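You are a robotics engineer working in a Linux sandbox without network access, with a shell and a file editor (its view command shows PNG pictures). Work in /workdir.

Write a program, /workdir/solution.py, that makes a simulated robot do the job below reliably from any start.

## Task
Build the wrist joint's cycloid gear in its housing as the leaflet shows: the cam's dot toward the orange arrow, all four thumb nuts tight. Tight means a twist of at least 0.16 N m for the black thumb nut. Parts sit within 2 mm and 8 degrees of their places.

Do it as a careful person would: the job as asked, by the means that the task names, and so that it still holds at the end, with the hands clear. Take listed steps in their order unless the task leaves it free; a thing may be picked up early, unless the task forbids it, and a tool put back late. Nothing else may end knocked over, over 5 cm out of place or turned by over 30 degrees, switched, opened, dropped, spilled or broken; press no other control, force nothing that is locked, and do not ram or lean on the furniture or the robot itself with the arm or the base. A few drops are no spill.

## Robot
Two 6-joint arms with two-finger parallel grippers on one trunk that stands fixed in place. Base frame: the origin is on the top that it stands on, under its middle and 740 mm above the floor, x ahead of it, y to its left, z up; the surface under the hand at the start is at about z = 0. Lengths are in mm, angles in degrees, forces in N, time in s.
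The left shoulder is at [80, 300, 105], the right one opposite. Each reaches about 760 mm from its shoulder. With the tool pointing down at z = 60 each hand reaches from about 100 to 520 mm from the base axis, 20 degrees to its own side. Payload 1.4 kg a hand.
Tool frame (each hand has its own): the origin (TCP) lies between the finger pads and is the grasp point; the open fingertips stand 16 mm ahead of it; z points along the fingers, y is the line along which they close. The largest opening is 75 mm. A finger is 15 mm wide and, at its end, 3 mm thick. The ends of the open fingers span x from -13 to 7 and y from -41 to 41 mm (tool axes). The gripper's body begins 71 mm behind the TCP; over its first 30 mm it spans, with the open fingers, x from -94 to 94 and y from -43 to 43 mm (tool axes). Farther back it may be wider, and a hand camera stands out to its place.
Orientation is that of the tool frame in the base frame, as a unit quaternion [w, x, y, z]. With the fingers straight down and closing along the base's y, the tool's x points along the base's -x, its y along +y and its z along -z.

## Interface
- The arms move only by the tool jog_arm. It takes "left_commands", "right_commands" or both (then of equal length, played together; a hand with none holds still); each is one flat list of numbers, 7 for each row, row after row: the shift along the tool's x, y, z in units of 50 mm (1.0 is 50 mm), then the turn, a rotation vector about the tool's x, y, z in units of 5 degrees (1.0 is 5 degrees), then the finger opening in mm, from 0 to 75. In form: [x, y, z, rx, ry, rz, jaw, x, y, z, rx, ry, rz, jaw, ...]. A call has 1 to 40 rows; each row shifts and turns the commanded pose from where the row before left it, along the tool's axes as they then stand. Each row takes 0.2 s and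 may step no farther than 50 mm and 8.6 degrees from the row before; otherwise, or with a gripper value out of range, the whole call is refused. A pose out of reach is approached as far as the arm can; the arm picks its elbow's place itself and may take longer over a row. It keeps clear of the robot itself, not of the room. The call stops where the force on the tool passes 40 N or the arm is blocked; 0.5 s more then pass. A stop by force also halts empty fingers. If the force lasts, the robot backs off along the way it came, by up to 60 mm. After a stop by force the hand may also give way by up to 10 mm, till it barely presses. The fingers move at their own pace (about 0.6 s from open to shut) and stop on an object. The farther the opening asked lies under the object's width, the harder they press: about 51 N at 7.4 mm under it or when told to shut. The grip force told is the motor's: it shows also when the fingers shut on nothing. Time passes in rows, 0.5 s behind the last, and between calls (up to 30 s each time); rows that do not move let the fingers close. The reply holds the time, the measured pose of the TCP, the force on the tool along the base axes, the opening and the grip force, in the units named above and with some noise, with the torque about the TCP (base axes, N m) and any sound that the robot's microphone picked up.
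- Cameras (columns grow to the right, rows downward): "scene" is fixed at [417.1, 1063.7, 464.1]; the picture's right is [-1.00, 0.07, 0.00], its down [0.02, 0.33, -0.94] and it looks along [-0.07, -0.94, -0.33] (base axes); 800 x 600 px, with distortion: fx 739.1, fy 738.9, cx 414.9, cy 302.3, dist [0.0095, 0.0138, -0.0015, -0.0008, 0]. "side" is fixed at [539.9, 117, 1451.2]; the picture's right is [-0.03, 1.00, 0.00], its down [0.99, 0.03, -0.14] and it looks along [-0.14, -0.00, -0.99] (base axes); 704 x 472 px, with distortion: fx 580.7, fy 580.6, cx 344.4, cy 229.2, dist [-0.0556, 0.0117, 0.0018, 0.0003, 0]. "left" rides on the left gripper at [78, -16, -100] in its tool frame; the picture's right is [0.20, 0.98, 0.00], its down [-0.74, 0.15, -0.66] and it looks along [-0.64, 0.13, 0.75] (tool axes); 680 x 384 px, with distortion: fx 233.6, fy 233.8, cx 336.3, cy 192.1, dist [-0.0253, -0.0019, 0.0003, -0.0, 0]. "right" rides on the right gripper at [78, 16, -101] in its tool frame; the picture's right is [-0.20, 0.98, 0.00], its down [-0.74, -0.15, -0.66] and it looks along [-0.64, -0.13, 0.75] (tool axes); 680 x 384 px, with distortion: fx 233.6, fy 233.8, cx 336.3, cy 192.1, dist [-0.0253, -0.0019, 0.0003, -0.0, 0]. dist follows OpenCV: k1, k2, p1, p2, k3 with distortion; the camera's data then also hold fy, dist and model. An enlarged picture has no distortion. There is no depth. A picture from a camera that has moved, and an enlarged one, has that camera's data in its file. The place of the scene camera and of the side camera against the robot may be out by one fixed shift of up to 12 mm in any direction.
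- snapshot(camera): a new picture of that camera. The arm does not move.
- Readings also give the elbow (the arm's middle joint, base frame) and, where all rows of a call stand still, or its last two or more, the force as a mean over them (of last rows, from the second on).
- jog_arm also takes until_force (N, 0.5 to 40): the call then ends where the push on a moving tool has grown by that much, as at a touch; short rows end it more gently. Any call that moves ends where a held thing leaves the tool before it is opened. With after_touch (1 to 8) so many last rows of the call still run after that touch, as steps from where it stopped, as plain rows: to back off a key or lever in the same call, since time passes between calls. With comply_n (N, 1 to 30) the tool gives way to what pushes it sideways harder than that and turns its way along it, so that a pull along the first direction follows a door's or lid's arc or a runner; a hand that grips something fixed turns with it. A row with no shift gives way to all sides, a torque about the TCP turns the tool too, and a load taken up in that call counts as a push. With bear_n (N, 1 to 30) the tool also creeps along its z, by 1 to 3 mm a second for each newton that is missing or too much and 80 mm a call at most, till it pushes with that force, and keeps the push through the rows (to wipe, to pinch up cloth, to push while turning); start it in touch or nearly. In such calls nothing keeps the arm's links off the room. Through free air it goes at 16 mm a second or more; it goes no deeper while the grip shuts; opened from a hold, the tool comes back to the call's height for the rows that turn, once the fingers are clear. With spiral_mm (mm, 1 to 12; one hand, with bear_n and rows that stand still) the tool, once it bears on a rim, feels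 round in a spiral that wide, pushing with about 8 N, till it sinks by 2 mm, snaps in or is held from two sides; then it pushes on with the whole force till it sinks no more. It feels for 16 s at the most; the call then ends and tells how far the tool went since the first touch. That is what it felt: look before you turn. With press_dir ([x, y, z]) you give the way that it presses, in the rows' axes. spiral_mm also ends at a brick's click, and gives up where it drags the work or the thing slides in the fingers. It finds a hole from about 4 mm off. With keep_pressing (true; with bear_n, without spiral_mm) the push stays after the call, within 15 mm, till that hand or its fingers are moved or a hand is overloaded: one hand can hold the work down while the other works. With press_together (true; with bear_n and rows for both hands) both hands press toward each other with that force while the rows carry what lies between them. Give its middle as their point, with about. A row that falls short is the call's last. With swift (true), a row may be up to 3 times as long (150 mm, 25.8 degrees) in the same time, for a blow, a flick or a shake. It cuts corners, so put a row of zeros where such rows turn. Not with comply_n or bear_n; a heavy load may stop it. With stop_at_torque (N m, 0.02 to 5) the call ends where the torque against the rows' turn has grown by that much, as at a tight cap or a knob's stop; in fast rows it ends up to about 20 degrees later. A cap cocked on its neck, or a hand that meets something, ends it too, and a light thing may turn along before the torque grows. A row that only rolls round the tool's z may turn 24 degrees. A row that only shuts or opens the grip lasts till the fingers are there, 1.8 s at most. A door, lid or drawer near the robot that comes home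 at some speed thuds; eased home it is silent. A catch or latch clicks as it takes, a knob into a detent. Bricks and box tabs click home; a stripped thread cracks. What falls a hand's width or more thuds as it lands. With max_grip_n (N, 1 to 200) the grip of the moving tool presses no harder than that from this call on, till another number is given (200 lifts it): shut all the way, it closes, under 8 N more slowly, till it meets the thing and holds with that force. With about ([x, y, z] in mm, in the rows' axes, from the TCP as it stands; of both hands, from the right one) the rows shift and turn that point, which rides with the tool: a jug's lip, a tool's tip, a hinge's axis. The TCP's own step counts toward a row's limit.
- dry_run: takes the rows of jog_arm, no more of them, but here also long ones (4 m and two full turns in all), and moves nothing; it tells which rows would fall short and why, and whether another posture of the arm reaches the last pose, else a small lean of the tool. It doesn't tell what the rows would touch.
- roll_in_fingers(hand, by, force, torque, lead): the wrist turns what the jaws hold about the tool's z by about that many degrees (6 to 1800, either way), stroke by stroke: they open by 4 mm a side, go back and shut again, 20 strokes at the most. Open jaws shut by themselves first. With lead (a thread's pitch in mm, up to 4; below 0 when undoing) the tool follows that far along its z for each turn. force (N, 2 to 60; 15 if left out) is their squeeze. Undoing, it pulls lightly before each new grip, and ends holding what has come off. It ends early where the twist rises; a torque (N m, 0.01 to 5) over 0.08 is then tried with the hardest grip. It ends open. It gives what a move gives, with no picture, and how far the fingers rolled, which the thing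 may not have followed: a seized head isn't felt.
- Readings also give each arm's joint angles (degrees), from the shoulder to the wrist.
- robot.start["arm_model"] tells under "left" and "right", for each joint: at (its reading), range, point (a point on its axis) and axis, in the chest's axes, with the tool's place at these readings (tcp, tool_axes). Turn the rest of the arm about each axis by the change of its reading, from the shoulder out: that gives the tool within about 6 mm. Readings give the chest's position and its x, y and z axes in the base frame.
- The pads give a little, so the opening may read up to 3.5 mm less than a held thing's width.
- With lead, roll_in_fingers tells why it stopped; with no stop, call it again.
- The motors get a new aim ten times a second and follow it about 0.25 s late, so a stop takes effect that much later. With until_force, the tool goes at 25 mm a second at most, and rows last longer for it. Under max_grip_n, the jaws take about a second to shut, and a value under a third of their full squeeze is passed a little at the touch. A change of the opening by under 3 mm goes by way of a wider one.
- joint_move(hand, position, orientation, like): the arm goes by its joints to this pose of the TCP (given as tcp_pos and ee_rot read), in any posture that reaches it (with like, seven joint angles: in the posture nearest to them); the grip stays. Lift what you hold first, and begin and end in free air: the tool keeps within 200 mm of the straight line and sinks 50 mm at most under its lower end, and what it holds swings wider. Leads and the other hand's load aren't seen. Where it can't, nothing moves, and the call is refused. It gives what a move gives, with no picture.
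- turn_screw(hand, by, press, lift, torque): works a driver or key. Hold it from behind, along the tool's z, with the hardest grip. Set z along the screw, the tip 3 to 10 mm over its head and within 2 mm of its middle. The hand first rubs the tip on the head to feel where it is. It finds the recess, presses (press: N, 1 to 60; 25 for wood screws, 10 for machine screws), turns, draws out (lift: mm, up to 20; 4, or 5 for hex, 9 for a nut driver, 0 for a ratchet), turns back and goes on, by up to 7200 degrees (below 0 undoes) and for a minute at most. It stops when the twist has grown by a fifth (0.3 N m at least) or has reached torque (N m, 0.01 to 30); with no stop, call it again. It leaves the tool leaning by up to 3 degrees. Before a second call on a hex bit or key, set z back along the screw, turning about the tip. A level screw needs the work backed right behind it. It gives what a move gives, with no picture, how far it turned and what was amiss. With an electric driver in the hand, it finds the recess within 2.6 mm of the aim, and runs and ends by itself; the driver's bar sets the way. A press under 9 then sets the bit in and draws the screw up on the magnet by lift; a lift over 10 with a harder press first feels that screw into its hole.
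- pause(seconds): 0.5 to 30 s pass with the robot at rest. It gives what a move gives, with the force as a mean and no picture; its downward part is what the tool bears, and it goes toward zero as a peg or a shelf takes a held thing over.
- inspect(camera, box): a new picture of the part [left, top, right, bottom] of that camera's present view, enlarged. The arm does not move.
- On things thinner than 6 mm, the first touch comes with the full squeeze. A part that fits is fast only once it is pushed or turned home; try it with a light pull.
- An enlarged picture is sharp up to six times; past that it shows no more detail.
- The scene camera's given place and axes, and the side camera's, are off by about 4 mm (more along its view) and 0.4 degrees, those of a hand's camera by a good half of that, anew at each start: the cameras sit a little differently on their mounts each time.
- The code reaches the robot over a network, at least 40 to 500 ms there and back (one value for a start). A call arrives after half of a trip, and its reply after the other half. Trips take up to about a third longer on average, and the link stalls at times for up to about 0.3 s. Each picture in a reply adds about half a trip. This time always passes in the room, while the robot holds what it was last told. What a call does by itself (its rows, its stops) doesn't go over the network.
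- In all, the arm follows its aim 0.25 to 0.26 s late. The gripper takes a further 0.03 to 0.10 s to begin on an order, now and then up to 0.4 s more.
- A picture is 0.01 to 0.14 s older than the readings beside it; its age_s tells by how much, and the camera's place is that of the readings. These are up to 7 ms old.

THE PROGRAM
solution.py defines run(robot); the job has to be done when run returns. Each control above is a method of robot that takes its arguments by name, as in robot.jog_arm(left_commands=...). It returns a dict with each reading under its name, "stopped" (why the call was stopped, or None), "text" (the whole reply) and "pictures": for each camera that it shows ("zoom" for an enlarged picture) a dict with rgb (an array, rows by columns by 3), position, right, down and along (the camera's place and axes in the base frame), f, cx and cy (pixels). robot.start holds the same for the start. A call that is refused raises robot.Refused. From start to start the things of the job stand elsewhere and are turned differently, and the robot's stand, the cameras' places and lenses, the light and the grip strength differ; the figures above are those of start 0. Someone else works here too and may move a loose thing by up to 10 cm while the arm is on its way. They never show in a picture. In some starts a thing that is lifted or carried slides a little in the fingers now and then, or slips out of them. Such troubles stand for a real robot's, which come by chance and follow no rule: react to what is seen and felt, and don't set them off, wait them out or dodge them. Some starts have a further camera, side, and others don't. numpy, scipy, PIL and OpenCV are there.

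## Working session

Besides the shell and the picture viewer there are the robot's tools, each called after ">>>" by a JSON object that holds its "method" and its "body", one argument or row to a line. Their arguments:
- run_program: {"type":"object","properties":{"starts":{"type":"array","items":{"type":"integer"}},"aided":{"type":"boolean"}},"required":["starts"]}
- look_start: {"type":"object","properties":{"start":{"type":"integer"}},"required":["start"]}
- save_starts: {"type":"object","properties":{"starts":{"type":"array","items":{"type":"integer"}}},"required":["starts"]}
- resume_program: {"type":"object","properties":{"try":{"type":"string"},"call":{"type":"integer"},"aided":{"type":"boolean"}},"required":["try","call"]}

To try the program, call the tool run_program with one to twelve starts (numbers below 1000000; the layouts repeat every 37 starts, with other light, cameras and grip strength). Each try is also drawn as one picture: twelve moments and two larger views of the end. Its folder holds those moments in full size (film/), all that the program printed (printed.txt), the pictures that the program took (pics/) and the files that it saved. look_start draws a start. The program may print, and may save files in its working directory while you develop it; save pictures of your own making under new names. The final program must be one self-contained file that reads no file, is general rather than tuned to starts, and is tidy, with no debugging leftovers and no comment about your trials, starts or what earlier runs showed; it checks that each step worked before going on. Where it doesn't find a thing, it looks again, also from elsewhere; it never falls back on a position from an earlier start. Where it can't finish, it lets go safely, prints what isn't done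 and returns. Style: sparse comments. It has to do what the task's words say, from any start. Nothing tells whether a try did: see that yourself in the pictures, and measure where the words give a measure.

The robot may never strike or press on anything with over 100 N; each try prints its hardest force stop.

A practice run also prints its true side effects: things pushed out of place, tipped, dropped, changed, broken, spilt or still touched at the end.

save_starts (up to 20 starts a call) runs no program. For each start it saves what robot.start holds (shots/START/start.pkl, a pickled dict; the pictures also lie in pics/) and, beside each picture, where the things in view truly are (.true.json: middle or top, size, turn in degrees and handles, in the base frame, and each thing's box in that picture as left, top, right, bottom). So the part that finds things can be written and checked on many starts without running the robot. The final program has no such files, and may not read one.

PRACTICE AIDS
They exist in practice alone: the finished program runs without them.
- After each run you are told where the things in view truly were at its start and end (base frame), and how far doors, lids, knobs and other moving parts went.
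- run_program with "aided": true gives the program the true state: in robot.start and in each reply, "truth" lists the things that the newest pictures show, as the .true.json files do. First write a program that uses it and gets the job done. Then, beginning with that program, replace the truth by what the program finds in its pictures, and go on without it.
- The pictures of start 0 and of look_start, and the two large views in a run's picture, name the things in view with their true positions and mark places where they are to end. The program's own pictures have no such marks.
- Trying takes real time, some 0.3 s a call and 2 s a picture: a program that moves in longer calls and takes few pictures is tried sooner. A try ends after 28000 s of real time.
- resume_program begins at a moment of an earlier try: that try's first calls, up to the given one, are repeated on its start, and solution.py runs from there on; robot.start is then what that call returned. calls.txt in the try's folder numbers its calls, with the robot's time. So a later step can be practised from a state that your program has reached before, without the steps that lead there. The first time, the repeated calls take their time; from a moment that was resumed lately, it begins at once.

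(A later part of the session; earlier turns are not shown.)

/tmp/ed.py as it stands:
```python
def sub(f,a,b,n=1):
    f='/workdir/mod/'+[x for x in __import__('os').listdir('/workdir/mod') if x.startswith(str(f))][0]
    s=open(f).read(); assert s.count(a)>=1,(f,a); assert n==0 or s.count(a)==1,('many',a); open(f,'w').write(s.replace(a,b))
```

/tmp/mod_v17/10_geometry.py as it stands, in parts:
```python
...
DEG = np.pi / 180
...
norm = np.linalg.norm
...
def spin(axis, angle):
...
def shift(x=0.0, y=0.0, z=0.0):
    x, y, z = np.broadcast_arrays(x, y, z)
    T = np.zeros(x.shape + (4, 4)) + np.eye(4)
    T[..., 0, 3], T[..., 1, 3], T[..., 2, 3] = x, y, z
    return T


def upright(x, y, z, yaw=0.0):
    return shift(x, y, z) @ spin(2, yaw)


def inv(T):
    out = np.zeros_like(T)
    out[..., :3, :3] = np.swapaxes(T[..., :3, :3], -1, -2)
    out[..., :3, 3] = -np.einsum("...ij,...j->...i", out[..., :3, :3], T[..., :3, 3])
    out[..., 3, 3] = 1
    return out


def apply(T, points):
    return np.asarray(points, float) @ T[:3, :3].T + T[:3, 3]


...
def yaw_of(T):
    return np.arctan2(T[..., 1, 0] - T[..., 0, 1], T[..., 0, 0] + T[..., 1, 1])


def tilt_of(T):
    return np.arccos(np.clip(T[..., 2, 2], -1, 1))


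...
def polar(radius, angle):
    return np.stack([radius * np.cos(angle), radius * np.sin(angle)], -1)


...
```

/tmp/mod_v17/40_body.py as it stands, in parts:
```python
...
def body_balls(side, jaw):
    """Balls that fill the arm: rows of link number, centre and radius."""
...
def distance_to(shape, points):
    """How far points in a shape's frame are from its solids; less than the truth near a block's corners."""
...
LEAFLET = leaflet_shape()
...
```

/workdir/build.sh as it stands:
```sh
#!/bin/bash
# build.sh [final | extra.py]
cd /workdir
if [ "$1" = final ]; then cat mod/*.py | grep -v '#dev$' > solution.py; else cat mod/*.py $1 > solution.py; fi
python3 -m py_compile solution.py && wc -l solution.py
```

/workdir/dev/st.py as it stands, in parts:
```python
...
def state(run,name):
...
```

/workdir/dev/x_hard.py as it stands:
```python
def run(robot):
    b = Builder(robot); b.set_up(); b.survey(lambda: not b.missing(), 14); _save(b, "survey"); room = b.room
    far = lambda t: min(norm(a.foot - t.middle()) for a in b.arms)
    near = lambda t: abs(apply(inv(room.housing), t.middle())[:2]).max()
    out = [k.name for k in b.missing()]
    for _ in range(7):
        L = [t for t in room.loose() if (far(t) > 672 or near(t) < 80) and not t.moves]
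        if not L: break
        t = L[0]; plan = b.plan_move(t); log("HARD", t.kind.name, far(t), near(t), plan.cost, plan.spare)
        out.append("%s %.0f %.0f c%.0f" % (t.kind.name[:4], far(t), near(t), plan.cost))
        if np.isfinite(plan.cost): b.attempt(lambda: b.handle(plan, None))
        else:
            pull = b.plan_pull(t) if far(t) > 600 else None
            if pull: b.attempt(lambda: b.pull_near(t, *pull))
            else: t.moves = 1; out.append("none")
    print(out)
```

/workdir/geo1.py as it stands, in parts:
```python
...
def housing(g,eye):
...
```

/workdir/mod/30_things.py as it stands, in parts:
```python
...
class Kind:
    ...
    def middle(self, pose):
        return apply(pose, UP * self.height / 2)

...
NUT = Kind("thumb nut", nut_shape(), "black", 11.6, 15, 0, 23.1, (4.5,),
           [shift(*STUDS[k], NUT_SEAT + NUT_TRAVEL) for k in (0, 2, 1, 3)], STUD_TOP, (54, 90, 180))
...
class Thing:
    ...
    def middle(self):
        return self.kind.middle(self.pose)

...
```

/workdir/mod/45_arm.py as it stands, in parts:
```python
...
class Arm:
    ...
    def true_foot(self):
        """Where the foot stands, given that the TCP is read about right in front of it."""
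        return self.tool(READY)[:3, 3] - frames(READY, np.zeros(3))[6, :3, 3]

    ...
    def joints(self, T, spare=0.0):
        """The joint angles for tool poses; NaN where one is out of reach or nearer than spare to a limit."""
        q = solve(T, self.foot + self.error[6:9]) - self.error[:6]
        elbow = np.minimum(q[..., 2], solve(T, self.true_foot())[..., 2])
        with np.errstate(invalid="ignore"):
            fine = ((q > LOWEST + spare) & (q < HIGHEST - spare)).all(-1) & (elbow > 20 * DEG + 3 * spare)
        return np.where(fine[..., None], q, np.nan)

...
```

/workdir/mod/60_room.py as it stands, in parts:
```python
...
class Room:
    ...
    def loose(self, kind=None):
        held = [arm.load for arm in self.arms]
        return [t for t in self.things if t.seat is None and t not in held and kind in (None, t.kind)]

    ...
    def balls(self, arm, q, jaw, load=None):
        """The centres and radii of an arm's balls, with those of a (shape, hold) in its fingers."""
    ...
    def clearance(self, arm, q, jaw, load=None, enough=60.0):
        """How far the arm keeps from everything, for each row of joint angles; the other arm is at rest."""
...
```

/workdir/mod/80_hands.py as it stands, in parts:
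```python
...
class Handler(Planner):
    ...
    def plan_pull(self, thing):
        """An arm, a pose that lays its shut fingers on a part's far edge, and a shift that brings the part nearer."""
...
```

>>> {"method": "run_program", "body": {
  "starts": [34,18,32,21,5,17,25]
}}

```text
start 34: the program crashed; ended at 315 s after 120 calls; force stops 0; side effects: none; picture: runs/018_start34/film.png
truly, at the start (base frame, mm): eccentric cam middle [419.0, 305.0, 9.0], turned 168.0 degrees; bronze roller middle [439.0, 134.0, 8.0], turned -86.0 degrees; bronze roller middle [458.0, 168.0, 8.0], turned -78.0 degrees; bronze roller middle [292.0, 267.0, 8.0], turned 134.0 degrees; bronze roller middle [301.0, 146.0, 8.0], turned 29.0 degrees; bronze roller middle [247.0, 210.0, 8.0], turned 76.0 degrees; bronze roller middle [591.0, 270.0, 8.0], turned 138.0 degrees; bronze roller middle [413.0, 178.0, 8.0], turned -89.0 degrees; bronze roller middle [478.0, 39.0, 8.0], turned -67.0 degrees; cycloid disc middle [728.0, 70.0, 12.0], turned 48.0 degrees; output flange middle [251.0, 84.0, 20.0], turned 46.0 degrees; ball bearing middle [8.0, -111.0, 5.0], turned 78.0 degrees; gear cover middle [299.0, -86.0, 11.0], turned -133.0 degrees; black thumb nut middle [171.0, -170.0, 8.0], turned 11.0 degrees; black thumb nut middle [136.0, 93.0, 8.0], turned 175.0 degrees; black thumb nut middle [154.0, -32.0, 8.0], turned -46.0 degrees
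truly, at the end (base frame, mm): eccentric cam middle [419.0, 305.0, 9.0], turned 168.0 degrees; bronze roller middle [439.0, 134.0, 8.0], turned -86.0 degrees; bronze roller middle [458.0, 168.0, 8.0], turned -78.0 degrees; bronze roller middle [292.0, 267.0, 8.0], turned 134.0 degrees; bronze roller middle [301.0, 146.0, 8.0], turned 29.0 degrees; bronze roller middle [247.0, 210.0, 8.0], turned 76.0 degrees; bronze roller middle [591.0, 270.0, 8.0], turned 138.0 degrees; bronze roller middle [413.0, 178.0, 8.0], turned -89.0 degrees; bronze roller middle [478.0, 39.0, 8.0], turned -67.0 degrees; cycloid disc middle [728.0, 70.0, 12.0], turned 48.0 degrees; output flange middle [251.0, 84.0, 20.0], turned 46.0 degrees; ball bearing middle [8.0, -111.0, 5.0], turned 78.0 degrees; gear cover middle [299.0, -86.0, 11.0], turned -133.0 degrees; black thumb nut middle [171.0, -170.0, 8.0], turned 11.0 degrees; black thumb nut middle [136.0, 93.0, 8.0], turned 175.0 degrees; black thumb nut middle [154.0, -32.0, 8.0], turned -46.0 degrees
Traceback (most recent call last):
  File "solution.py", line 2339, in run
    if pull: b.attempt(lambda: b.pull_near(t, *pull))
             ~~~~~~~~~^^^^^^^^^^^^^^^^^^^^^^^^^^^^^^^
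  File "solution.py", line 2275, in attempt
    step()
    ~~~~^^
  File "solution.py", line 2339, in <lambda>
    if pull: b.attempt(lambda: b.pull_near(t, *pull))
                               ~~~~~~~~~~~^^^^^^^^^^
  File "solution.py", line 1936, in pull_near
    pose = self.sight(arm, thing, shift(z=HOVER) @ tool)
  File "solution.py", line 1765, in sight
    log("sight", kind.name, arm.name, "blind" * blind, "q", arm.q / DEG, "moved", moved / [DEG, DEG, DEG, 1, 1, 1], "lag", (arm.aimed() - arm.q) / DEG)  #dev
                                      ~~~~~~~~^~~~~~~
TypeError: can't multiply sequence by non-int of type 'numpy.bool'

start 18: the program ran to its end; ended at 186 s after 79 calls; force stops 0; side effects: none; picture: runs/018_start18/film.png
truly, at the start (base frame, mm): eccentric cam middle [288.0, -176.0, 9.0], turned -165.0 degrees; bronze roller middle [506.0, -46.0, 8.0], turned -115.0 degrees; bronze roller middle [171.0, 59.0, 8.0], turned 145.0 degrees; bronze roller middle [325.0, -191.0, 8.0], turned -130.0 degrees; bronze roller middle [297.0, 283.0, 8.0], turned 161.0 degrees; bronze roller middle [79.0, 136.0, 8.0], turned -154.0 degrees; bronze roller middle [140.0, 90.0, 8.0], turned 40.0 degrees; bronze roller middle [318.0, 12.0, 8.0], turned -67.0 degrees; bronze roller middle [293.0, 100.0, 8.0], turned 88.0 degrees; cycloid disc middle [240.0, -96.0, 12.0], turned 15.0 degrees; output flange middle [678.0, -270.0, 20.0], turned 168.0 degrees; ball bearing middle [337.0, -301.0, 5.0], turned -158.0 degrees; gear cover middle [507.0, -193.0, 11.0], turned 53.0 degrees; black thumb nut middle [773.0, -135.0, 8.0], turned 138.0 degrees; black thumb nut middle [485.0, -371.0, 8.0], turned -73.0 degrees; black thumb nut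 middle [642.0, -420.0, 8.0], turned 68.0 degrees
truly, at the end (base frame, mm): eccentric cam middle [288.0, -176.0, 9.0], turned -165.0 degrees; bronze roller middle [506.0, -46.0, 8.0], turned -115.0 degrees; bronze roller middle [171.0, 59.0, 8.0], turned 145.0 degrees; bronze roller middle [325.0, -191.0, 8.0], turned -130.0 degrees; bronze roller middle [297.0, 283.0, 8.0], turned 161.0 degrees; bronze roller middle [79.0, 136.0, 8.0], turned -154.0 degrees; bronze roller middle [140.0, 90.0, 8.0], turned 40.0 degrees; bronze roller middle [318.0, 12.0, 8.0], turned -67.0 degrees; bronze roller middle [293.0, 100.0, 8.0], turned 88.0 degrees; cycloid disc middle [240.0, -96.0, 12.0], turned 15.0 degrees; output flange middle [678.0, -270.0, 20.0], turned 168.0 degrees; ball bearing middle [337.0, -301.0, 5.0], turned -158.0 degrees; gear cover middle [507.0, -193.0, 11.0], turned 53.0 degrees; black thumb nut middle [773.0, -135.0, 8.0], turned 138.0 degrees; black thumb nut middle [485.0, -371.0, 8.0], turned -73.0 degrees; black thumb nut middle [642.0, -420.0, 8.0], turned 68.0 degrees
['thum 731 332 cinf', 'none']

start 32: the program crashed; ended at 193 s after 88 calls; force stops 0; side effects: none; picture: runs/018_start32/film.png
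truly, at the start (base frame, mm): eccentric cam middle [159.0, 98.0, 9.0], turned -150.0 degrees; bronze roller middle [96.0, 64.0, 8.0], turned -39.0 degrees; bronze roller middle [228.0, 207.0, 8.0], turned -172.0 degrees; bronze roller middle [282.0, 160.0, 8.0], turned -20.0 degrees; bronze roller middle [279.0, 17.0, 8.0], turned 117.0 degrees; bronze roller middle [310.0, 138.0, 8.0], turned 142.0 degrees; bronze roller middle [317.0, 102.0, 8.0], turned 137.0 degrees; bronze roller middle [278.0, -73.0, 8.0], turned -104.0 degrees; bronze roller middle [48.0, 146.0, 8.0], turned 11.0 degrees; cycloid disc middle [189.0, -97.0, 12.0], turned 89.0 degrees; output flange middle [285.0, -162.0, 20.0], turned -21.0 degrees; ball bearing middle [403.0, 38.0, 5.0], turned -118.0 degrees; gear cover middle [531.0, -170.0, 11.0], turned 103.0 degrees; black thumb nut middle [708.0, -351.0, 8.0], turned -66.0 degrees; black thumb nut middle [472.0, -18.0, 8.0], turned -10.0 degrees; black thumb nut middle [607.0, -303.0, 8.0], turned 172.0 degrees
truly, at the end (base frame, mm): eccentric cam middle [159.0, 98.0, 9.0], turned -150.0 degrees; bronze roller middle [96.0, 64.0, 8.0], turned -39.0 degrees; bronze roller middle [228.0, 207.0, 8.0], turned -172.0 degrees; bronze roller middle [282.0, 160.0, 8.0], turned -20.0 degrees; bronze roller middle [279.0, 17.0, 8.0], turned 117.0 degrees; bronze roller middle [310.0, 138.0, 8.0], turned 142.0 degrees; bronze roller middle [317.0, 102.0, 8.0], turned 137.0 degrees; bronze roller middle [278.0, -73.0, 8.0], turned -104.0 degrees; bronze roller middle [48.0, 146.0, 8.0], turned 11.0 degrees; cycloid disc middle [189.0, -97.0, 12.0], turned 89.0 degrees; output flange middle [285.0, -162.0, 20.0], turned -21.0 degrees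; ball bearing middle [403.0, 38.0, 5.0], turned -118.0 degrees; gear cover middle [531.0, -170.0, 11.0], turned 103.0 degrees; black thumb nut middle [708.0, -351.0, 8.0], turned -66.0 degrees; black thumb nut middle [472.0, -18.0, 8.0], turned -10.0 degrees; black thumb nut middle [607.0, -303.0, 8.0], turned 172.0 degrees
Traceback (most recent call last):
  File "solution.py", line 2336, in run
    if np.isfinite(plan.cost): b.attempt(lambda: b.handle(plan, None))
                               ~~~~~~~~~^^^^^^^^^^^^^^^^^^^^^^^^^^^^^^
  File "solution.py", line 2275, in attempt
    step()
    ~~~~^^
  File "solution.py", line 2336, in <lambda>
    if np.isfinite(plan.cost): b.attempt(lambda: b.handle(plan, None))
                                                 ~~~~~~~~^^^^^^^^^^^^
  File "solution.py", line 2194, in handle
    if self.pick(plan):
       ~~~~~~~~~^^^^^^
  File "solution.py", line 1798, in pick
    pose = self.sight(arm, thing, above(footing(kind, thing.pose) @ plan.grasp, HOVER))
  File "solution.py", line 1765, in sight
    log("sight", kind.name, arm.name, "blind" * blind, "q", arm.q / DEG, "moved", moved / [DEG, DEG, DEG, 1, 1, 1], "lag", (arm.aimed() - arm.q) / DEG)  #dev
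                                      ~~~~~~~~^~~~~~~
TypeError: can't multiply sequence by non-int of type 'numpy.bool'

start 21: the program crashed; ended at 184 s after 90 calls; force stops 0; side effects: none; picture: runs/018_start21/film.png
truly, at the start (base frame, mm): eccentric cam middle [261.0, 206.0, 9.0], turned -118.0 degrees; bronze roller middle [347.0, 5.0, 8.0], turned 57.0 degrees; bronze roller middle [273.0, 74.0, 8.0], turned 91.0 degrees; bronze roller middle [321.0, -37.0, 8.0], turned -69.0 degrees; bronze roller middle [265.0, -174.0, 8.0], turned 123.0 degrees; bronze roller middle [93.0, -29.0, 8.0], turned 72.0 degrees; bronze roller middle [498.0, -128.0, 8.0], turned 153.0 degrees; bronze roller middle [159.0, -3.0, 8.0], turned -102.0 degrees; bronze roller middle [309.0, 107.0, 8.0], turned -124.0 degrees; cycloid disc middle [238.0, -91.0, 12.0], turned 120.0 degrees; output flange middle [518.0, -547.0, 20.0], turned -132.0 degrees; ball bearing middle [458.0, -226.0, 5.0], turned -135.0 degrees; gear cover middle [541.0, -286.0, 11.0], turned -43.0 degrees; black thumb nut middle [770.0, -265.0, 8.0], turned 80.0 degrees; black thumb nut middle [577.0, -448.0, 8.0], turned 158.0 degrees; black thumb nut middle [451.0, -440.0, 8.0], turned -151.0 degrees
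truly, at the end (base frame, mm): eccentric cam middle [261.0, 206.0, 9.0], turned -118.0 degrees; bronze roller middle [347.0, 5.0, 8.0], turned 57.0 degrees; bronze roller middle [273.0, 74.0, 8.0], turned 91.0 degrees; bronze roller middle [321.0, -37.0, 8.0], turned -69.0 degrees; bronze roller middle [265.0, -174.0, 8.0], turned 123.0 degrees; bronze roller middle [93.0, -29.0, 8.0], turned 72.0 degrees; bronze roller middle [498.0, -128.0, 8.0], turned 153.0 degrees; bronze roller middle [159.0, -3.0, 8.0], turned -102.0 degrees; bronze roller middle [309.0, 107.0, 8.0], turned -124.0 degrees; cycloid disc middle [238.0, -91.0, 12.0], turned 120.0 degrees; output flange middle [518.0, -547.0, 20.0], turned -132.0 degrees; ball bearing middle [458.0, -226.0, 5.0], turned -135.0 degrees; gear cover middle [541.0, -286.0, 11.0], turned -43.0 degrees; black thumb nut middle [770.0, -265.0, 8.0], turned 80.0 degrees; black thumb nut middle [577.0, -448.0, 8.0], turned 158.0 degrees; black thumb nut middle [451.0, -440.0, 8.0], turned -151.0 degrees
Traceback (most recent call last):
  File "solution.py", line 2339, in run
    if pull: b.attempt(lambda: b.pull_near(t, *pull))
             ~~~~~~~~~^^^^^^^^^^^^^^^^^^^^^^^^^^^^^^^
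  File "solution.py", line 2275, in attempt
    step()
    ~~~~^^
  File "solution.py", line 2339, in <lambda>
    if pull: b.attempt(lambda: b.pull_near(t, *pull))
                               ~~~~~~~~~~~^^^^^^^^^^
  File "solution.py", line 1936, in pull_near
    pose = self.sight(arm, thing, shift(z=HOVER) @ tool)
  File "solution.py", line 1765, in sight
    log("sight", kind.name, arm.name, "blind" * blind, "q", arm.q / DEG, "moved", moved / [DEG, DEG, DEG, 1, 1, 1], "lag", (arm.aimed() - arm.q) / DEG)  #dev
                                      ~~~~~~~~^~~~~~~
TypeError: can't multiply sequence by non-int of type 'numpy.bool'

start 5: the program crashed; ended at 206 s after 95 calls; force stops 0; side effects: none; picture: runs/018_start5/film.png
truly, at the start (base frame, mm): eccentric cam middle [272.0, 3.0, 9.0], turned -170.0 degrees; bronze roller middle [350.0, 254.0, 8.0], turned -145.0 degrees; bronze roller middle [404.0, 246.0, 8.0], turned -23.0 degrees; bronze roller middle [261.0, 48.0, 8.0], turned 79.0 degrees; bronze roller middle [410.0, 351.0, 8.0], turned 5.0 degrees; bronze roller middle [440.0, 141.0, 8.0], turned 126.0 degrees; bronze roller middle [201.0, 430.0, 8.0], turned -152.0 degrees; bronze roller middle [463.0, 186.0, 8.0], turned -23.0 degrees; bronze roller middle [228.0, 244.0, 8.0], turned -156.0 degrees; cycloid disc middle [158.0, 137.0, 12.0], turned 116.0 degrees; output flange middle [235.0, 358.0, 20.0], turned -117.0 degrees; ball bearing middle [379.0, -24.0, 5.0], turned -111.0 degrees; gear cover middle [411.0, -176.0, 11.0], turned 2.0 degrees; black thumb nut middle [264.0, 122.0, 8.0], turned 35.0 degrees; black thumb nut middle [449.0, -1.0, 8.0], turned -61.0 degrees; black thumb nut middle [289.0,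 -65.0, 8.0], turned 105.0 degrees
truly, at the end (base frame, mm): eccentric cam middle [272.0, 3.0, 9.0], turned -170.0 degrees; bronze roller middle [350.0, 254.0, 8.0], turned -145.0 degrees; bronze roller middle [404.0, 246.0, 8.0], turned -23.0 degrees; bronze roller middle [261.0, 48.0, 8.0], turned 79.0 degrees; bronze roller middle [410.0, 351.0, 8.0], turned 5.0 degrees; bronze roller middle [440.0, 141.0, 8.0], turned 126.0 degrees; bronze roller middle [201.0, 430.0, 8.0], turned -152.0 degrees; bronze roller middle [463.0, 186.0, 8.0], turned -23.0 degrees; bronze roller middle [228.0, 244.0, 8.0], turned -156.0 degrees; cycloid disc middle [158.0, 137.0, 12.0], turned 116.0 degrees; output flange middle [235.0, 358.0, 20.0], turned -117.0 degrees; ball bearing middle [379.0, -24.0, 5.0], turned -111.0 degrees; gear cover middle [411.0, -176.0, 11.0], turned 2.0 degrees; black thumb nut middle [264.0, 122.0, 8.0], turned 35.0 degrees; black thumb nut middle [449.0, -1.0, 8.0], turned -61.0 degrees; black thumb nut middle [289.0, -65.0, 8.0], turned 105.0 degrees
Traceback (most recent call last):
  File "solution.py", line 2336, in run
    if np.isfinite(plan.cost): b.attempt(lambda: b.handle(plan, None))
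                               ~~~~~~~~~^^^^^^^^^^^^^^^^^^^^^^^^^^^^^^
  File "solution.py", line 2275, in attempt
    step()
    ~~~~^^
  File "solution.py", line 2336, in <lambda>
    if np.isfinite(plan.cost): b.attempt(lambda: b.handle(plan, None))
                                                 ~~~~~~~~^^^^^^^^^^^^
  File "solution.py", line 2194, in handle
    if self.pick(plan):
       ~~~~~~~~~^^^^^^
  File "solution.py", line 1798, in pick
    pose = self.sight(arm, thing, above(footing(kind, thing.pose) @ plan.grasp, HOVER))
  File "solution.py", line 1765, in sight
    log("sight", kind.name, arm.name, "blind" * blind, "q", arm.q / DEG, "moved", moved / [DEG, DEG, DEG, 1, 1, 1], "lag", (arm.aimed() - arm.q) / DEG)  #dev
                                      ~~~~~~~~^~~~~~~
TypeError: can't multiply sequence by non-int of type 'numpy.bool'

start 17: the program ran to its end; ended at 202 s after 82 calls; force stops 0; side effects: none; picture: runs/018_start17/film.png
truly, at the start (base frame, mm): eccentric cam middle [123.0, -34.0, 9.0], turned 144.0 degrees; bronze roller middle [328.0, 139.0, 8.0], turned 16.0 degrees; bronze roller middle [189.0, 103.0, 8.0], turned 48.0 degrees; bronze roller middle [248.0, 97.0, 8.0], turned 135.0 degrees; bronze roller middle [442.0, -88.0, 8.0], turned 86.0 degrees; bronze roller middle [251.0, 18.0, 8.0], turned 61.0 degrees; bronze roller middle [51.0, 121.0, 8.0], turned 30.0 degrees; bronze roller middle [209.0, -65.0, 8.0], turned -138.0 degrees; bronze roller middle [91.0, -127.0, 8.0], turned -31.0 degrees; cycloid disc middle [194.0, -188.0, 12.0], turned 34.0 degrees; output flange middle [483.0, -422.0, 20.0], turned -175.0 degrees; ball bearing middle [453.0, -505.0, 5.0], turned 17.0 degrees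; gear cover middle [267.0, -319.0, 11.0], turned 164.0 degrees; black thumb nut middle [409.0, -364.0, 8.0], turned 124.0 degrees; black thumb nut middle [465.0, -193.0, 8.0], turned 114.0 degrees; black thumb nut middle [529.0, -190.0, 8.0], turned 69.0 degrees
truly, at the end (base frame, mm): eccentric cam middle [123.0, -34.0, 9.0], turned 144.0 degrees; bronze roller middle [328.0, 139.0, 8.0], turned 16.0 degrees; bronze roller middle [189.0, 103.0, 8.0], turned 48.0 degrees; bronze roller middle [248.0, 97.0, 8.0], turned 135.0 degrees; bronze roller middle [442.0, -88.0, 8.0], turned 86.0 degrees; bronze roller middle [251.0, 18.0, 8.0], turned 61.0 degrees; bronze roller middle [51.0, 121.0, 8.0], turned 30.0 degrees; bronze roller middle [209.0, -65.0, 8.0], turned -138.0 degrees; bronze roller middle [91.0, -127.0, 8.0], turned -31.0 degrees; cycloid disc middle [194.0, -188.0, 12.0], turned 34.0 degrees; output flange middle [483.0, -422.0, 20.0], turned -175.0 degrees; ball bearing middle [453.0, -505.0, 5.0], turned 17.0 degrees; gear cover middle [267.0, -319.0, 11.0], turned 164.0 degrees; black thumb nut middle [409.0, -364.0, 8.0], turned 124.0 degrees; black thumb nut middle [465.0, -193.0, 8.0], turned 114.0 degrees; black thumb nut middle [529.0, -190.0, 8.0], turned 69.0 degrees
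[]

start 25: the program ran to its end; ended at 170 s after 69 calls; force stops 0; side effects: none; picture: runs/018_start25/film.png
truly, at the start (base frame, mm): eccentric cam middle [533.0, 309.0, 9.0], turned -7.0 degrees; bronze roller middle [618.0, 311.0, 8.0], turned 117.0 degrees; bronze roller middle [353.0, 235.0, 8.0], turned 45.0 degrees; bronze roller middle [592.0, 255.0, 8.0], turned 77.0 degrees; bronze roller middle [381.0, 366.0, 8.0], turned -53.0 degrees; bronze roller middle [459.0, 149.0, 8.0], turned 126.0 degrees; bronze roller middle [571.0, 206.0, 8.0], turned 22.0 degrees; bronze roller middle [428.0, 65.0, 8.0], turned -100.0 degrees; bronze roller middle [672.0, 168.0, 8.0], turned 42.0 degrees; cycloid disc middle [253.0, 229.0, 12.0], turned 112.0 degrees; output flange middle [478.0, 245.0, 20.0], turned 179.0 degrees; ball bearing middle [157.0, 200.0, 5.0], turned 16.0 degrees; gear cover middle [249.0, -5.0, 11.0], turned -147.0 degrees; black thumb nut middle [265.0, -152.0, 8.0], turned -169.0 degrees; black thumb nut middle [85.0, -127.0, 8.0], turned -174.0 degrees; black thumb nut middle [111.0, 105.0, 8.0], turned 59.0 degrees
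truly, at the end (base frame, mm): eccentric cam middle [533.0, 309.0, 9.0], turned -7.0 degrees; bronze roller middle [618.0, 311.0, 8.0], turned 117.0 degrees; bronze roller middle [353.0, 235.0, 8.0], turned 45.0 degrees; bronze roller middle [592.0, 255.0, 8.0], turned 77.0 degrees; bronze roller middle [381.0, 366.0, 8.0], turned -53.0 degrees; bronze roller middle [459.0, 149.0, 8.0], turned 126.0 degrees; bronze roller middle [571.0, 206.0, 8.0], turned 22.0 degrees; bronze roller middle [428.0, 65.0, 8.0], turned -100.0 degrees; bronze roller middle [672.0, 168.0, 8.0], turned 42.0 degrees; cycloid disc middle [253.0, 229.0, 12.0], turned 112.0 degrees; output flange middle [478.0, 245.0, 20.0], turned 179.0 degrees; ball bearing middle [157.0, 200.0, 5.0], turned 16.0 degrees; gear cover middle [249.0, -5.0, 11.0], turned -147.0 degrees; black thumb nut middle [265.0, -152.0, 8.0], turned -169.0 degrees; black thumb nut middle [85.0, -127.0, 8.0], turned -174.0 degrees; black thumb nut middle [111.0, 105.0, 8.0], turned 59.0 degrees
[]
```

```bash
cd /workdir; python3 - <<'E'
import sys; sys.path.insert(0,'/tmp')
from ed import sub
sub(80,'"blind" * blind','"blind" * int(blind)')
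E
./build.sh dev/x_hard.py; cat dev/st.py dev/plan.py; grep -E "HARD|leaflet|calib" runs/018_start{18,34,32,21,5}/log.txt | cut -c1-220
```

```text
2341 solution.py
from dv import *
S=load(); exec('from sol_99 import *'); S.log=lambda *a:None
def state(run,name):
    d,arms,room,things=pickle.load(open(f'/workdir/runs/{run}/{name}.state','rb')); s=Builder.__new__(Builder); s.__dict__.update(d); s.arms=[]
    start=pickle.load(open('/workdir/shots/0/start.pkl','rb'))
    for a in arms:
        arm=Arm.__new__(Arm); arm.__dict__.update(a); s.arms.append(arm); arm.lens=Picture(start['pictures'][arm.name])
    s.room=Room(s.arms); s.room.__dict__.update(room)
    s.room.things=[Thing(next(k for k in KINDS if k.name==n),p,seat) for n,p,seat in things]
    return s
from dv import *
S=load(75); from sol_75 import *
G=pickle.load(open('gt.pkl','rb'))
class R: pass
NAMES={'eccentric cam':CAM,'bronze roller':ROLLER,'cycloid disc':DISC,'output flange':FLANGE,'ball bearing':BEARING,'gear cover':COVER,'black thumb nut':NUT}
def make(st,cls=Planner):
    r=R(); r.start=pickle.load(open(f'/workdir/shots/{st}/start.pkl','rb')); P=cls(r); room=P.room
    H=G[st][0]; room.housing=upright(H[0,3],H[1,3],56,yaw_of(H)); x=(inv(H)@G[st][1])[0,3]; room.leaflet=room.housing@LEAFLET_PLACE@shift(x)
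    for t in truth(st):
        room.things.append(Thing(NAMES[t['name']],upright(*t['centre'][:2],0,t.get('turn_deg',t.get('yaw',0))*DEG)))
    P.cells=apply(room.housing,TABLE_CELLS); P.bare[:]=(abs(TABLE_CELLS[:,:2])<(450,290)).all(1)
    for a in P.arms: a.q=a.rest
    return P
if __name__=='__main__':
  for st in map(int,sys.argv[1:]):
    P=make(st); room=P.room; out=[]; t0=time.time(); nrel=0
    for kind in KINDS:
        for seat in range(len(kind.seats)):
            L=room.loose(kind)
            if not L: continue
            th=min(L,key=lambda t:norm(t.pose[:2,3]-room.housing[:2,3])); p=P.plan(th,seat); nrel+=not p.direct
            d=min(norm(th.pose[:3,3]-a.foot) for a in P.arms); h=abs(apply(inv(room.housing),th.pose[:3,3])[:2]).max()
            q=p.arm.joints(th.pose@p.grasp) if p.arm else np.zeros(6); sn=p.arm.strain(q) if p.arm else 9
            if p.cost>13 or sn>1: out.append('%s:%.0f%s(d%d h%d e%d s%.1f)'%(kind.name[:3],p.cost,'*'*(not p.direct)+'s'*(p.spare<10),d,h,np.nan_to_num(q[2])/DEG,sn))
            th.seat=seat; th.pose=room.housing@kind.seats[seat]
    print(st,'%.0fs'%(time.time()-t0),'rel',nrel,*out,flush=True)
runs/018_start18/log.txt:  60.8   32 calib right [-0.    1.4  -1.77  2.4  -1.05 -1.43] [ 3.9  -1.96 -4.3 ] [-0.44  0.03 -0.23] [ 1.24 -0.84  1.95] chi [ 6.01 11.93 10.72 11.15  9.6   8.83]
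runs/018_start18/log.txt: 107.2   57 calib left [ 0.22  0.69 -1.37  1.18  0.01 -1.02] [ 0.4   1.94 -5.48] [-0.01  0.02  0.01] [-1.27  0.05  2.52] chi [9.17 4.41 5.99 4.97 1.69 3.43]
runs/018_start18/log.txt: 107.2   62 leaflet 0.57 566 [-1.02 -0.05 -0.09 27.55 -0.46  0.71] 17
runs/018_start18/log.txt: 184.2  112 HARD thumb nut 731.47 332.11 inf 10.0
runs/018_start34/log.txt: 170.5  112 calib left [-0.    1.1  -1.52  1.67  0.01 -4.25] [ 1.93  3.28 -3.5 ] [-0.54 -0.03 -0.24] [ 0.58 -0.46  0.26] chi [ 8.23  1.33  3.85 14.48  3.73  2.84]
runs/018_start34/log.txt: 217.8  135 calib right [-0.29  0.59 -0.71 -5.08 -0.13  0.95] [-22.77  -2.34   2.12] [-0.02 -0.06  0.3 ] [ 0.91  2.36 -2.05] chi [5.14 5.07 4.11 9.1  4.73 1.86]
runs/018_start34/log.txt: 217.8  140 leaflet 0.78 620 [-0.51  0.45  0.7  17.92 13.36  1.48] 29
runs/018_start34/log.txt: 303.3  194 HARD disc 708.33 274.3 inf 10.0
runs/018_start32/log.txt:  55.5   27 calib right [0.   0.21 0.01 0.71 0.56 0.95] [ 2.34  0.88 -1.4 ] [-0.11 -0.07 -0.28] [0.7  0.09 0.8 ] chi [7.72 7.88 8.57 7.07 3.18 9.67]
runs/018_start32/log.txt: 101.9   52 calib left [ 0.17  0.73 -0.6  -0.72 -0.4  -0.  ] [-5.79  1.71 -2.92] [ 0.21 -0.39  0.22] [-0.03 -0.61  0.88] chi [12.81  2.46  9.14  5.85  6.37  2.69]
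runs/018_start32/log.txt: 101.9   56 leaflet 0.65 685 [-0.22  0.28 -0.79 28.91  2.82  2.18] 16
runs/018_start32/log.txt: 180.1  104 HARD roller 314.22 72.62 0.9 10.0
runs/018_start21/log.txt:  50.5   24 calib right [-0.    1.14 -1.6  -1.04 -1.07 -1.16] [-9.09 -2.21 -1.86] [-0.54 -0.2  -0.29] [ 1.83 -0.84  2.33] chi [ 2.37  4.    8.17  7.47 10.08 10.81]
runs/018_start21/log.txt:  96.1   46 calib left [ 0.18  0.47  0.72  0.48 -1.05  0.26] [ 0.95 -1.21  1.39] [-0.19 -0.15 -0.02] [ 0.11 -1.27 -2.64] chi [ 6.43  7.19  8.32 14.02  1.64  1.42]
runs/018_start21/log.txt:  96.1   51 leaflet 0.68 673 [ 0.08 -0.44 -0.64 -3.58  8.37  1.26] 15
runs/018_start21/log.txt: 172.3   97 HARD thumb nut 714.85 373.05 inf 10.0
runs/018_start5/log.txt:  49.7   26 calib left [-0.    0.69 -1.72 -1.03 -1.56 -0.89] [-7.95 -3.85 -2.91] [ 0.13 -0.01  0.39] [-1.05 -0.36  0.66] chi [ 3.69  7.47  8.72 11.55  2.16  4.29]
runs/018_start5/log.txt:  95.9   50 calib right [ 0.35 -0.27  0.38 -0.01  2.62  0.07] [ 1.22  2.87 -0.39] [-0.02  0.3   0.22] [ 3.66  3.79 -2.29] chi [5.79 4.62 5.29 3.98 3.78 3.04]
runs/018_start5/log.txt:  95.9   54 leaflet 0.71 825 [ -0.01  -0.53  -1.3  -18.41   2.86   2.15] 15
runs/018_start5/log.txt: 185.8  101 HARD roller 412.43 69.6 7.02 10.0
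```

```bash
cd /workdir; cat dev/dv.py; cd dev; cat > /tmp/p18.py <<'E'
import sys; sys.path.insert(0,'/workdir/dev')
from st import *
for run in ('018_start18','017_start18'):
    b=state(run,'survey'); room=b.room
    t=max(room.loose(),key=lambda t:min(norm(a.foot-t.middle()) for a in b.arms))
    print(run,'housing',room.housing[:3,3],yaw_of(room.housing)/DEG,'nut',t.middle(),'in leaflet',apply(inv(room.leaflet),t.middle()),'right foot in leaflet',apply(inv(room.leaflet),b.arms[1].foot),b.arms[1].true_foot())
    p=b.plan_pull(t); print(p and (p[0].name,tilt_of(p[1])/DEG,p[2],p[0].joints(p[1])/DEG))
E
python3 /tmp/p18.py
```

```text
import glob,json,pickle,sys,os,time
import numpy as np, cv2
def load(upto=99):
    src=''.join(open(f).read() for f in sorted(glob.glob('/workdir/mod/*.py')) if int(os.path.basename(f)[:2])<=upto)
    t='/tmp/tmp%d'%os.getpid(); open(t,'w').write(src); os.replace(t,'/tmp/sol_%d.py'%upto); sys.path.insert(0,'/tmp')
    return __import__('sol_%d'%upto)
np.set_printoptions(precision=2,suppress=True,linewidth=200)
def pdata(base):
    p=json.load(open(base+'.json')); p['rgb']=cv2.imread(base+'.png')[:,:,::-1].copy(); return p
def draw(S,pic,items,sc=1,gain=1.0,crop=None):
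    im=cv2.resize(pic.rgb[:,:,::-1],None,fx=sc,fy=sc,interpolation=cv2.INTER_CUBIC)
    if gain!=1: im=(255*(im/255.)**(1/gain)).astype('u1')
    allu=[]
    for it,col in zip(items,[(0,0,255),(0,255,0),(255,0,255),(0,255,255)]*20):
        _,uv,_=S.outline(pic,*it); allu.append(uv)
        for u in uv: cv2.circle(im,tuple(int(x) for x in ((u+.5)*sc-.5)*16),16,col,-1,cv2.LINE_AA,4)
    if crop and len(allu[0]):
        u=allu[0]*sc; c=(u.min(0)+u.max(0))/2; w=np.ptp(u,axis=0).max()*.62
        M=np.array([[crop/2/w,0,crop/2-c[0]*crop/2/w],[0,crop/2/w,crop/2-c[1]*crop/2/w]]); im=cv2.warpAffine(im,M,(crop,crop),flags=cv2.INTER_CUBIC)
    return im
def sheet(ims,cols,out='/workdir/v/a.png'):
    H=max(i.shape[0] for i in ims);W=max(i.shape[1] for i in ims)
    ims=[cv2.copyMakeBorder(i,0,H-i.shape[0],0,W-i.shape[1],0) for i in ims]
    while len(ims)%cols: ims.append(ims[0]*0)
    cv2.imwrite(out,np.vstack([np.hstack(ims[i:i+cols]) for i in range(0,len(ims),cols)]))
def label(im,s): cv2.putText(im,s,(3,14),0,.5,(0,255,255),1); return im
def truth(i):
    T=[]
    for f in sorted(glob.glob(f'/workdir/shots/{i%37}/pics/*.true.json')):
        for t in json.load(open(f))['things']:
            if not any(u['name']==t['name'] and u['centre']==t['centre'] for u in T): T.append(t)
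    return T
def recs(run):
    out=[]
    with open(f'/workdir/runs/{run}/rec.pkl','rb') as f:
        while True:
            try: out.append(pickle.load(f))
            except EOFError: return out
_IDX={}
def recpic(S,run,r):
    import zlib
    if run not in _IDX:
        c=f'/tmp/idx_{run}.pkl'
        if not os.path.exists(c): pickle.dump({zlib.crc32(cv2.imread(f)[::8,::8,::-1].tobytes()):f[:-4] for f in glob.glob(f'/workdir/runs/{run}/pics/*.png')},open(c,'wb'))
        _IDX[run]=pickle.load(open(c,'rb'))
    p=S.Picture(pdata(_IDX[run][r['key']])); p.place=r['place']
    if r['mount'] is not None: p.hand=(S.hand_shape(r['jaw']),r['mount'])
    return p
018_start18 housing [374.96 -69.45  56.  ] -45.181076363490575 nut [ 773.97 -141.14    7.5 ] in leaflet [304.42  88.33   8.07] right foot in leaflet [ -85.15 -530.5   -10.07] [  60.87 -301.7    -2.16]
None
017_start18 housing [374.2 -68.5  56. ] -44.9826105703396 nut [ 773.15 -142.92    7.5 ] in leaflet [308.78  85.44   0.05] right foot in leaflet [ -88.98 -526.88  -12.98] [  60.9  -301.18   -3.87]
('right', np.float64(112.99999999999999), array([-36.91, -33.73,   0.  ]), array([   7.99,   73.23,   43.22,    1.18,  -36.47, -106.81]))
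```

View /workdir/shots/18/pics/000_scene.png

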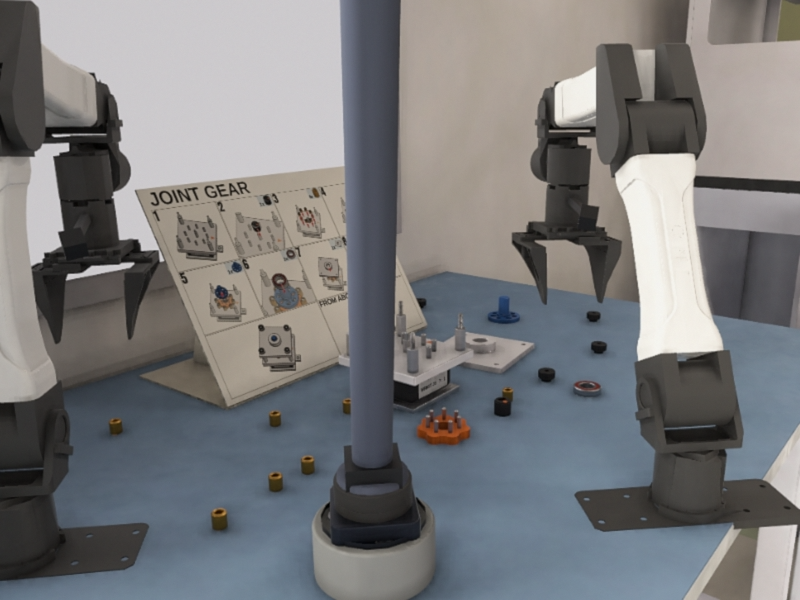

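```bash
cd /workdir/dev; cat > /tmp/p18.py <<'E'
import sys; sys.path.insert(0,'/workdir/dev')
from st import *
for run in ('018_start18','017_start18','018_start32','018_start34','018_start21'):
    b=state(run,'survey'); room=b.room
    thing=max(room.loose(),key=lambda t:min(norm(a.foot-t.middle()) for a in b.arms))
    kind,middle=thing.kind,thing.middle()
    arm = min(b.arms, key=lambda other: norm(other.foot - middle))
    out = np.arctan2(*(middle - arm.foot)[1::-1])
    points = apply(thing.pose, kind.shape.samples[:, :3]); points = points[norm(points - middle, axis=1) < 30]
    rolls = (-105, -90, -75, -60,-45, 45, 60, 75, 90, 105)
    heading, pitch, roll, bite = np.array(list(product(range(-48, 49, 4), range(43, 80, 3), rolls, (8, 5)))).T
    edges = points[(points @ np.c_[polar(0.3, out + heading * DEG), np.ones(len(heading))].T).argmax(0)]
    tools = (upright(*edges.T, out + heading * DEG) @ spin(1, np.pi - pitch * DEG) @ upright(0, 0, bite - 16, roll * DEG)
                 @ shift(np.interp(abs(roll), (75, 90, 105), (-6, 0, 7)), np.sign(roll) * (3 + bite / 7)))
    room.things.remove(thing)
    q=arm.joints(tools,2.5*DEG); ok=~np.isnan(q).any(1)
    g=np.min([room.clearance(arm,np.nan_to_num(arm.joints(shift(z=z)@tools[ok])),0,enough=20) for z in (0,18,42)],0)
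    lf=room.leaflet; room.leaflet=shift(5000)@lf
    g2=room.clearance(arm,q[ok],0,enough=20); room.leaflet=lf
    print(run,kind.name,norm(arm.foot-middle),'ok',ok.sum(),'leaf',apply(inv(lf),middle))
    for k in np.argsort(-g)[:4]:
        c,r,l=room.balls(arm,q[ok][k][None],0); d=distance_to(LEAFLET,apply(inv(lf),c[0]))-r; j=d.argmin()
        print('   ',heading[ok][k],pitch[ok][k],roll[ok][k],bite[ok][k],'gap %.1f noleaf %.1f'%(g[k],g2[k]),q[ok][k]/DEG,body_balls(arm.side,0)[j],apply(inv(lf),c[0,j]))
E
python3 /tmp/p18.py
```

```text
018_start18 thumb nut 731.4669723540272 ok 1650 leaf [304.42  88.33   8.07]
    40 67 -90 5 gap 5.5 noleaf 8.4 [   7.3    73.39   40.74    5.17  -40.24 -110.46] [  6. -80. -30. -80.  18.] [232.67  17.35  80.97]
    44 70 -75 5 gap 4.6 noleaf 4.6 [  6.61  75.02  37.04   5.68 -45.41 -96.09] [  6. -80.  30. -80.  18.] [232.06  -4.3   42.17]
    40 67 -90 8 gap 4.3 noleaf 7.6 [   7.5    74.5    38.69    6.02  -40.07 -110.32] [  6. -80. -30. -80.  18.] [232.28  20.26  80.25]
    44 70 -90 5 gap 3.4 noleaf 3.4 [   6.08   76.05   37.63    4.34  -45.88 -111.48] [  6. -80. -30. -80.  18.] [239.17   9.44  77.04]
017_start18 thumb nut 730.2888791385535 ok 1704 leaf [308.78  85.44   0.05]
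    40 64 -90 5 gap 8.5 noleaf 13.3 [   7.19   76.22   33.63   13.39  -39.44 -112.3 ] [  6. -80. -30. -80.  18.] [236.45  19.03  77.51]
    40 67 -90 5 gap 8.4 noleaf 8.4 [   6.9    74.47   39.96    5.3   -40.86 -110.13] [  6. -80. -30. -80.  18.] [236.84  15.54  73.84]
    40 67 -90 8 gap 7.6 noleaf 7.6 [   7.11   75.51   38.05    6.07  -40.68 -109.98] [  6. -80. -30. -80.  18.] [236.48  18.46  73.12]
    36 67 -90 5 gap 5.1 noleaf 8.4 [   7.8    72.26   44.98    0.46  -36.63 -106.92] [  6. -80. -30. -80.  18.] [233.14  20.85  73.97]
018_start32 thumb nut 746.369549031201 ok 905 leaf [313.33  98.39   7.22]
    36 70 -90 5 gap 3.4 noleaf 3.4 [   7.37   79.89   32.24    2.71  -38.69 -107.55] [  6. -80. -30. -80.  18.] [237.96  29.84  76.9 ]
    32 67 -90 5 gap 3.0 noleaf 8.4 [   8.63   78.32   32.97    5.41  -33.16 -106.7 ] [   6.  -80.    0. -102.   20.] [232.75   6.7   61.55]
    32 70 -90 5 gap 2.8 noleaf 3.4 [   8.42   76.84   38.89   -2.43  -34.11 -104.92] [   6.  -80.    0. -102.   20.] [232.78   4.37  56.11]
    32 70 -90 8 gap 2.8 noleaf 2.8 [   8.59   78.16   36.34   -1.25  -33.96 -104.83] [   6.  -80.    0. -102.   20.] [232.78   7.34  55.49]
018_start34 disc 708.334989778721 ok 2320 leaf [-291.18   94.16    9.3 ]
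    -24 73 -90 5 gap 8.0 noleaf 8.0 [ -9.58  79.58  33.45  -4.15  31.91 -74.78] [   6.   86.  -18. -109.   19.] [-207.33    6.84   77.3 ]
    -20 64 -105 5 gap 6.6 noleaf 6.6 [-11.24  76.25  33.99   7.39  24.87 -87.69] [   6.   86.  -18. -109.   19.] [-205.08   32.92  114.79]
    -20 70 -90 5 gap 6.5 noleaf 12.9 [-10.47  75.76  38.59  -3.07  26.8  -75.16] [   6.   86.  -18. -109.   19.] [-201.4    16.22   83.03]
    -20 67 -90 5 gap 6.3 noleaf 17.9 [-10.63  77.78  31.64   5.11  26.06 -73.77] [   6.   86.  -18. -109.   19.] [-201.77   19.52   88.48]
018_start21 thumb nut 714.8466059017152 ok 2048 leaf [376.23  41.3    3.3 ]
    -32 67 60 5 gap 14.1 noleaf 14.1 [ 7.13 69.83 44.54  4.86 33.98 77.1 ] [   6.   86.   18. -109.   19.] [251.18  88.61  39.07]
    8 67 60 5 gap 14.1 noleaf 14.1 [ -2.58  73.4   38.48   3.21 -11.37  55.78] [   6.   86.   18. -109.   19.] [249.65  -2.7   39.21]
    4 67 60 5 gap 14.1 noleaf 14.1 [-1.78 71.07 43.26  0.41 -6.97 57.72] [   6.   86.   18. -109.   19.] [247.6    5.7   39.22]
    -4 67 60 5 gap 14.1 noleaf 14.1 [ 0.09 68.09 49.31 -2.9   2.11 61.6 ] [   6.   86.   18. -109.   19.] [243.97  23.9   39.22]
```

```bash
cd /workdir; python3 - <<'E'
import sys; sys.path.insert(0,'/tmp')
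from ed import sub
sub(80,'range(-36, 37, 4), range(43, 74, 3)','range(-48, 49, 4), range(43, 74, 3)')
E
sed -i 's/near(t) < 80/near(t) < 97/' dev/x_hard.py; ./build.sh dev/x_hard.py; cd dev; cat > /tmp/p18.py <<'E'
import sys; sys.path.insert(0,'/workdir/dev')
from st import *
for run in ('018_start18','017_start18','018_start32','018_start34','018_start21'):
    b=state(run,'survey'); room=b.room; t0=time.time()
    t=max(room.loose(),key=lambda t:min(norm(a.foot-t.middle()) for a in b.arms))
    p=b.plan_pull(t); print(run,p and (p[0].name,tilt_of(p[1])/DEG,p[2],p[0].joints(p[1])/DEG),time.time()-t0)
for run in ('018_start17','018_start25'):
    b=state(run,'survey'); room=b.room
    print(sorted(round(abs(apply(inv(room.housing), t.middle())[:2]).max()) for t in room.loose())[:3])
E
python3 /tmp/p18.py
```

```text
2341 solution.py
018_start18 None 1.1238093376159668
017_start18 ('right', np.float64(112.99999999999999), array([-36.91, -33.73,   0.  ]), array([   7.99,   73.23,   43.22,    1.18,  -36.47, -106.81])) 0.8678805828094482
018_start32 ('right', np.float64(110.0), array([-37.06, -33.56,   0.  ]), array([   8.42,   76.84,   38.89,   -2.43,  -34.11, -104.92])) 0.45451831817626953
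018_start34 ('left', np.float64(107.0), array([-56.08,  63.88,   0.  ]), array([-13.86,  67.44,  57.82, -14.38,  39.12, 108.64])) 1.1794183254241943
018_start21 ('right', np.float64(119.0), array([-81.07, -25.54,   0.  ]), array([  3.71,  68.29,  48.73,   4.36, -12.23, -96.37])) 2.132965087890625
[84, 103, 149]
[83, 90, 92]
```

```bash
cd /workdir/dev; cat > /tmp/p18.py <<'E'
import sys; sys.path.insert(0,'/workdir/dev')
from st import *
b=state('018_start18','survey'); room=b.room
t=max(room.loose(),key=lambda t:min(norm(a.foot-t.middle()) for a in b.arms))
old=b.effort
def eff(arm,path,jaw):
    c=old(arm,path,jaw); print(path.shape,np.isfinite(c).sum(),end=' ')
    if len(path)==5:
        q=arm.joints(path[:,0],2.5*DEG); print(q[[0,-1]]/DEG,room.clearance(arm,np.nan_to_num(q),0))
    return c
b.effort=eff
p=b.plan_pull(t)
E
python3 /tmp/p18.py | tail -22
```

```text
(5, 25, 4, 4) 0 [[   7.25   73.46   43.93   -1.84  -41.34 -107.97]
 [   6.27   51.7    88.06  -23.78  -42.21 -108.6 ]] [ 1.8  -4.54  1.8  -5.27 -6.2 ]
(5, 25, 4, 4) 0 [[   7.25   73.46   43.93   -1.84  -41.34 -107.97]
 [   3.84   52.78   85.51  -21.18  -44.34 -110.23]] [ 1.8  0.   1.8 -6.2 -6.2]
(5, 25, 4, 4) 0 [[   7.25   73.46   43.93   -1.84  -41.34 -107.97]
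 [   1.76   55.14   80.42  -17.36  -46.15 -111.72]] [ 1.8   1.8  -0.98 -5.25 -5.25]
(5, 25, 4, 4) 0 [[   7.25   73.46   43.93   -1.84  -41.34 -107.97]
 [   0.2    58.8    72.76  -12.48  -47.49 -112.9 ]] [  1.8    1.8   -3.54 -13.4  -18.13]
(5, 25, 4, 4) 0 [[   7.25   73.46   43.93   -1.84  -41.34 -107.97]
 [  10.56   61.51   68.63  -15.89  -38.39 -105.99]] [  1.8   -5.91 -16.86 -18.04 -16.8 ]
(5, 25, 4, 4) 0 [[   7.25   73.46   43.93   -1.84  -41.34 -107.97]
 [   9.42   59.77   72.06  -17.15  -39.41 -106.65]] [  1.8   -4.77 -14.6  -10.17  -8.06]
(5, 25, 4, 4) 0 [[   7.25   73.46   43.93   -1.84  -41.34 -107.97]
 [   8.1    58.84   73.8   -17.43  -40.58 -107.45]] [  1.8   -2.89 -10.62  -3.33   0.92]
(5, 25, 4, 4) 0 [[   7.25   73.46   43.93   -1.84  -41.34 -107.97]
 [   6.71   58.74   73.82  -16.78  -41.82 -108.32]] [ 1.8  -0.38 -5.8   1.8   1.8 ]
(5, 25, 4, 4) 0 [[   7.25   73.46   43.93   -1.84  -41.34 -107.97]
 [   5.36   59.49   72.13  -15.23  -43.01 -109.19]] [ 1.8   1.8   0.13  1.8  -1.68]
(5, 25, 4, 4) 0 [[   7.25   73.46   43.93   -1.84  -41.34 -107.97]
 [   4.18   61.08   68.73  -12.86  -44.04 -109.99]] [ 1.8   1.8   1.8   1.8  -4.01]
(5, 25, 4, 4) 0 [[   7.25   73.46   43.93   -1.84  -41.34 -107.97]
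 [   3.25   63.53   63.62   -9.75  -44.85 -110.63]] [ 1.8   1.8   1.8  -0.64 -5.25]
```

```bash
cd /workdir; python3 - <<'E'
import sys; sys.path.insert(0,'/tmp')
from ed import sub
sub(80,'product((85, 50), range(-45, 46, 15))','product((85, 55, 30), range(-45, 46, 15))')
E
./build.sh dev/x_hard.py; cd dev; cat > /tmp/p18.py <<'E'
import sys; sys.path.insert(0,'/workdir/dev')
from st import *
for run in ('018_start18','017_start18','018_start32','018_start21'):
  for only in (0,1):
    b=state(run,'survey'); room=b.room; t0=time.time()
    if only: room.things=room.loose(NUT)
    t=max(room.loose(),key=lambda t:min(norm(a.foot-t.middle()) for a in b.arms))
    p=b.plan_pull(t); print(run,p and (p[0].name,round(tilt_of(p[1])/DEG),p[2],p[0].joints(p[1])/DEG))
E
python3 /tmp/p18.py
```

```text
2341 solution.py
018_start18 ('right', 110, array([-16.1 , -25.31,   0.  ]), array([   7.96,   70.44,   50.19,   -6.87,  -37.13, -105.2 ]))
018_start18 ('right', 110, array([-62.62, -57.47,   0.  ]), array([   7.96,   70.44,   50.19,   -6.87,  -37.13, -105.2 ]))
017_start18 ('right', 113, array([-40.6, -37.1,   0. ]), array([   7.99,   73.23,   43.22,    1.18,  -36.47, -106.81]))
017_start18 ('right', 113, array([-62.75, -57.34,   0.  ]), array([   7.99,   73.23,   43.22,    1.18,  -36.47, -106.81]))
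018_start32 ('right', 110, array([-40.77, -36.92,   0.  ]), array([   8.42,   76.84,   38.89,   -2.43,  -34.11, -104.92]))
018_start32 ('right', 110, array([-63.  , -57.06,   0.  ]), array([   8.42,   76.84,   38.89,   -2.43,  -34.11, -104.92]))
018_start21 ('right', 119, array([-81.07, -25.54,   0.  ]), array([  3.71,  68.29,  48.73,   4.36, -12.23, -96.37]))
018_start21 ('right', 119, array([-81.07, -25.54,   0.  ]), array([  3.71,  68.29,  48.73,   4.36, -12.23, -96.37]))
```

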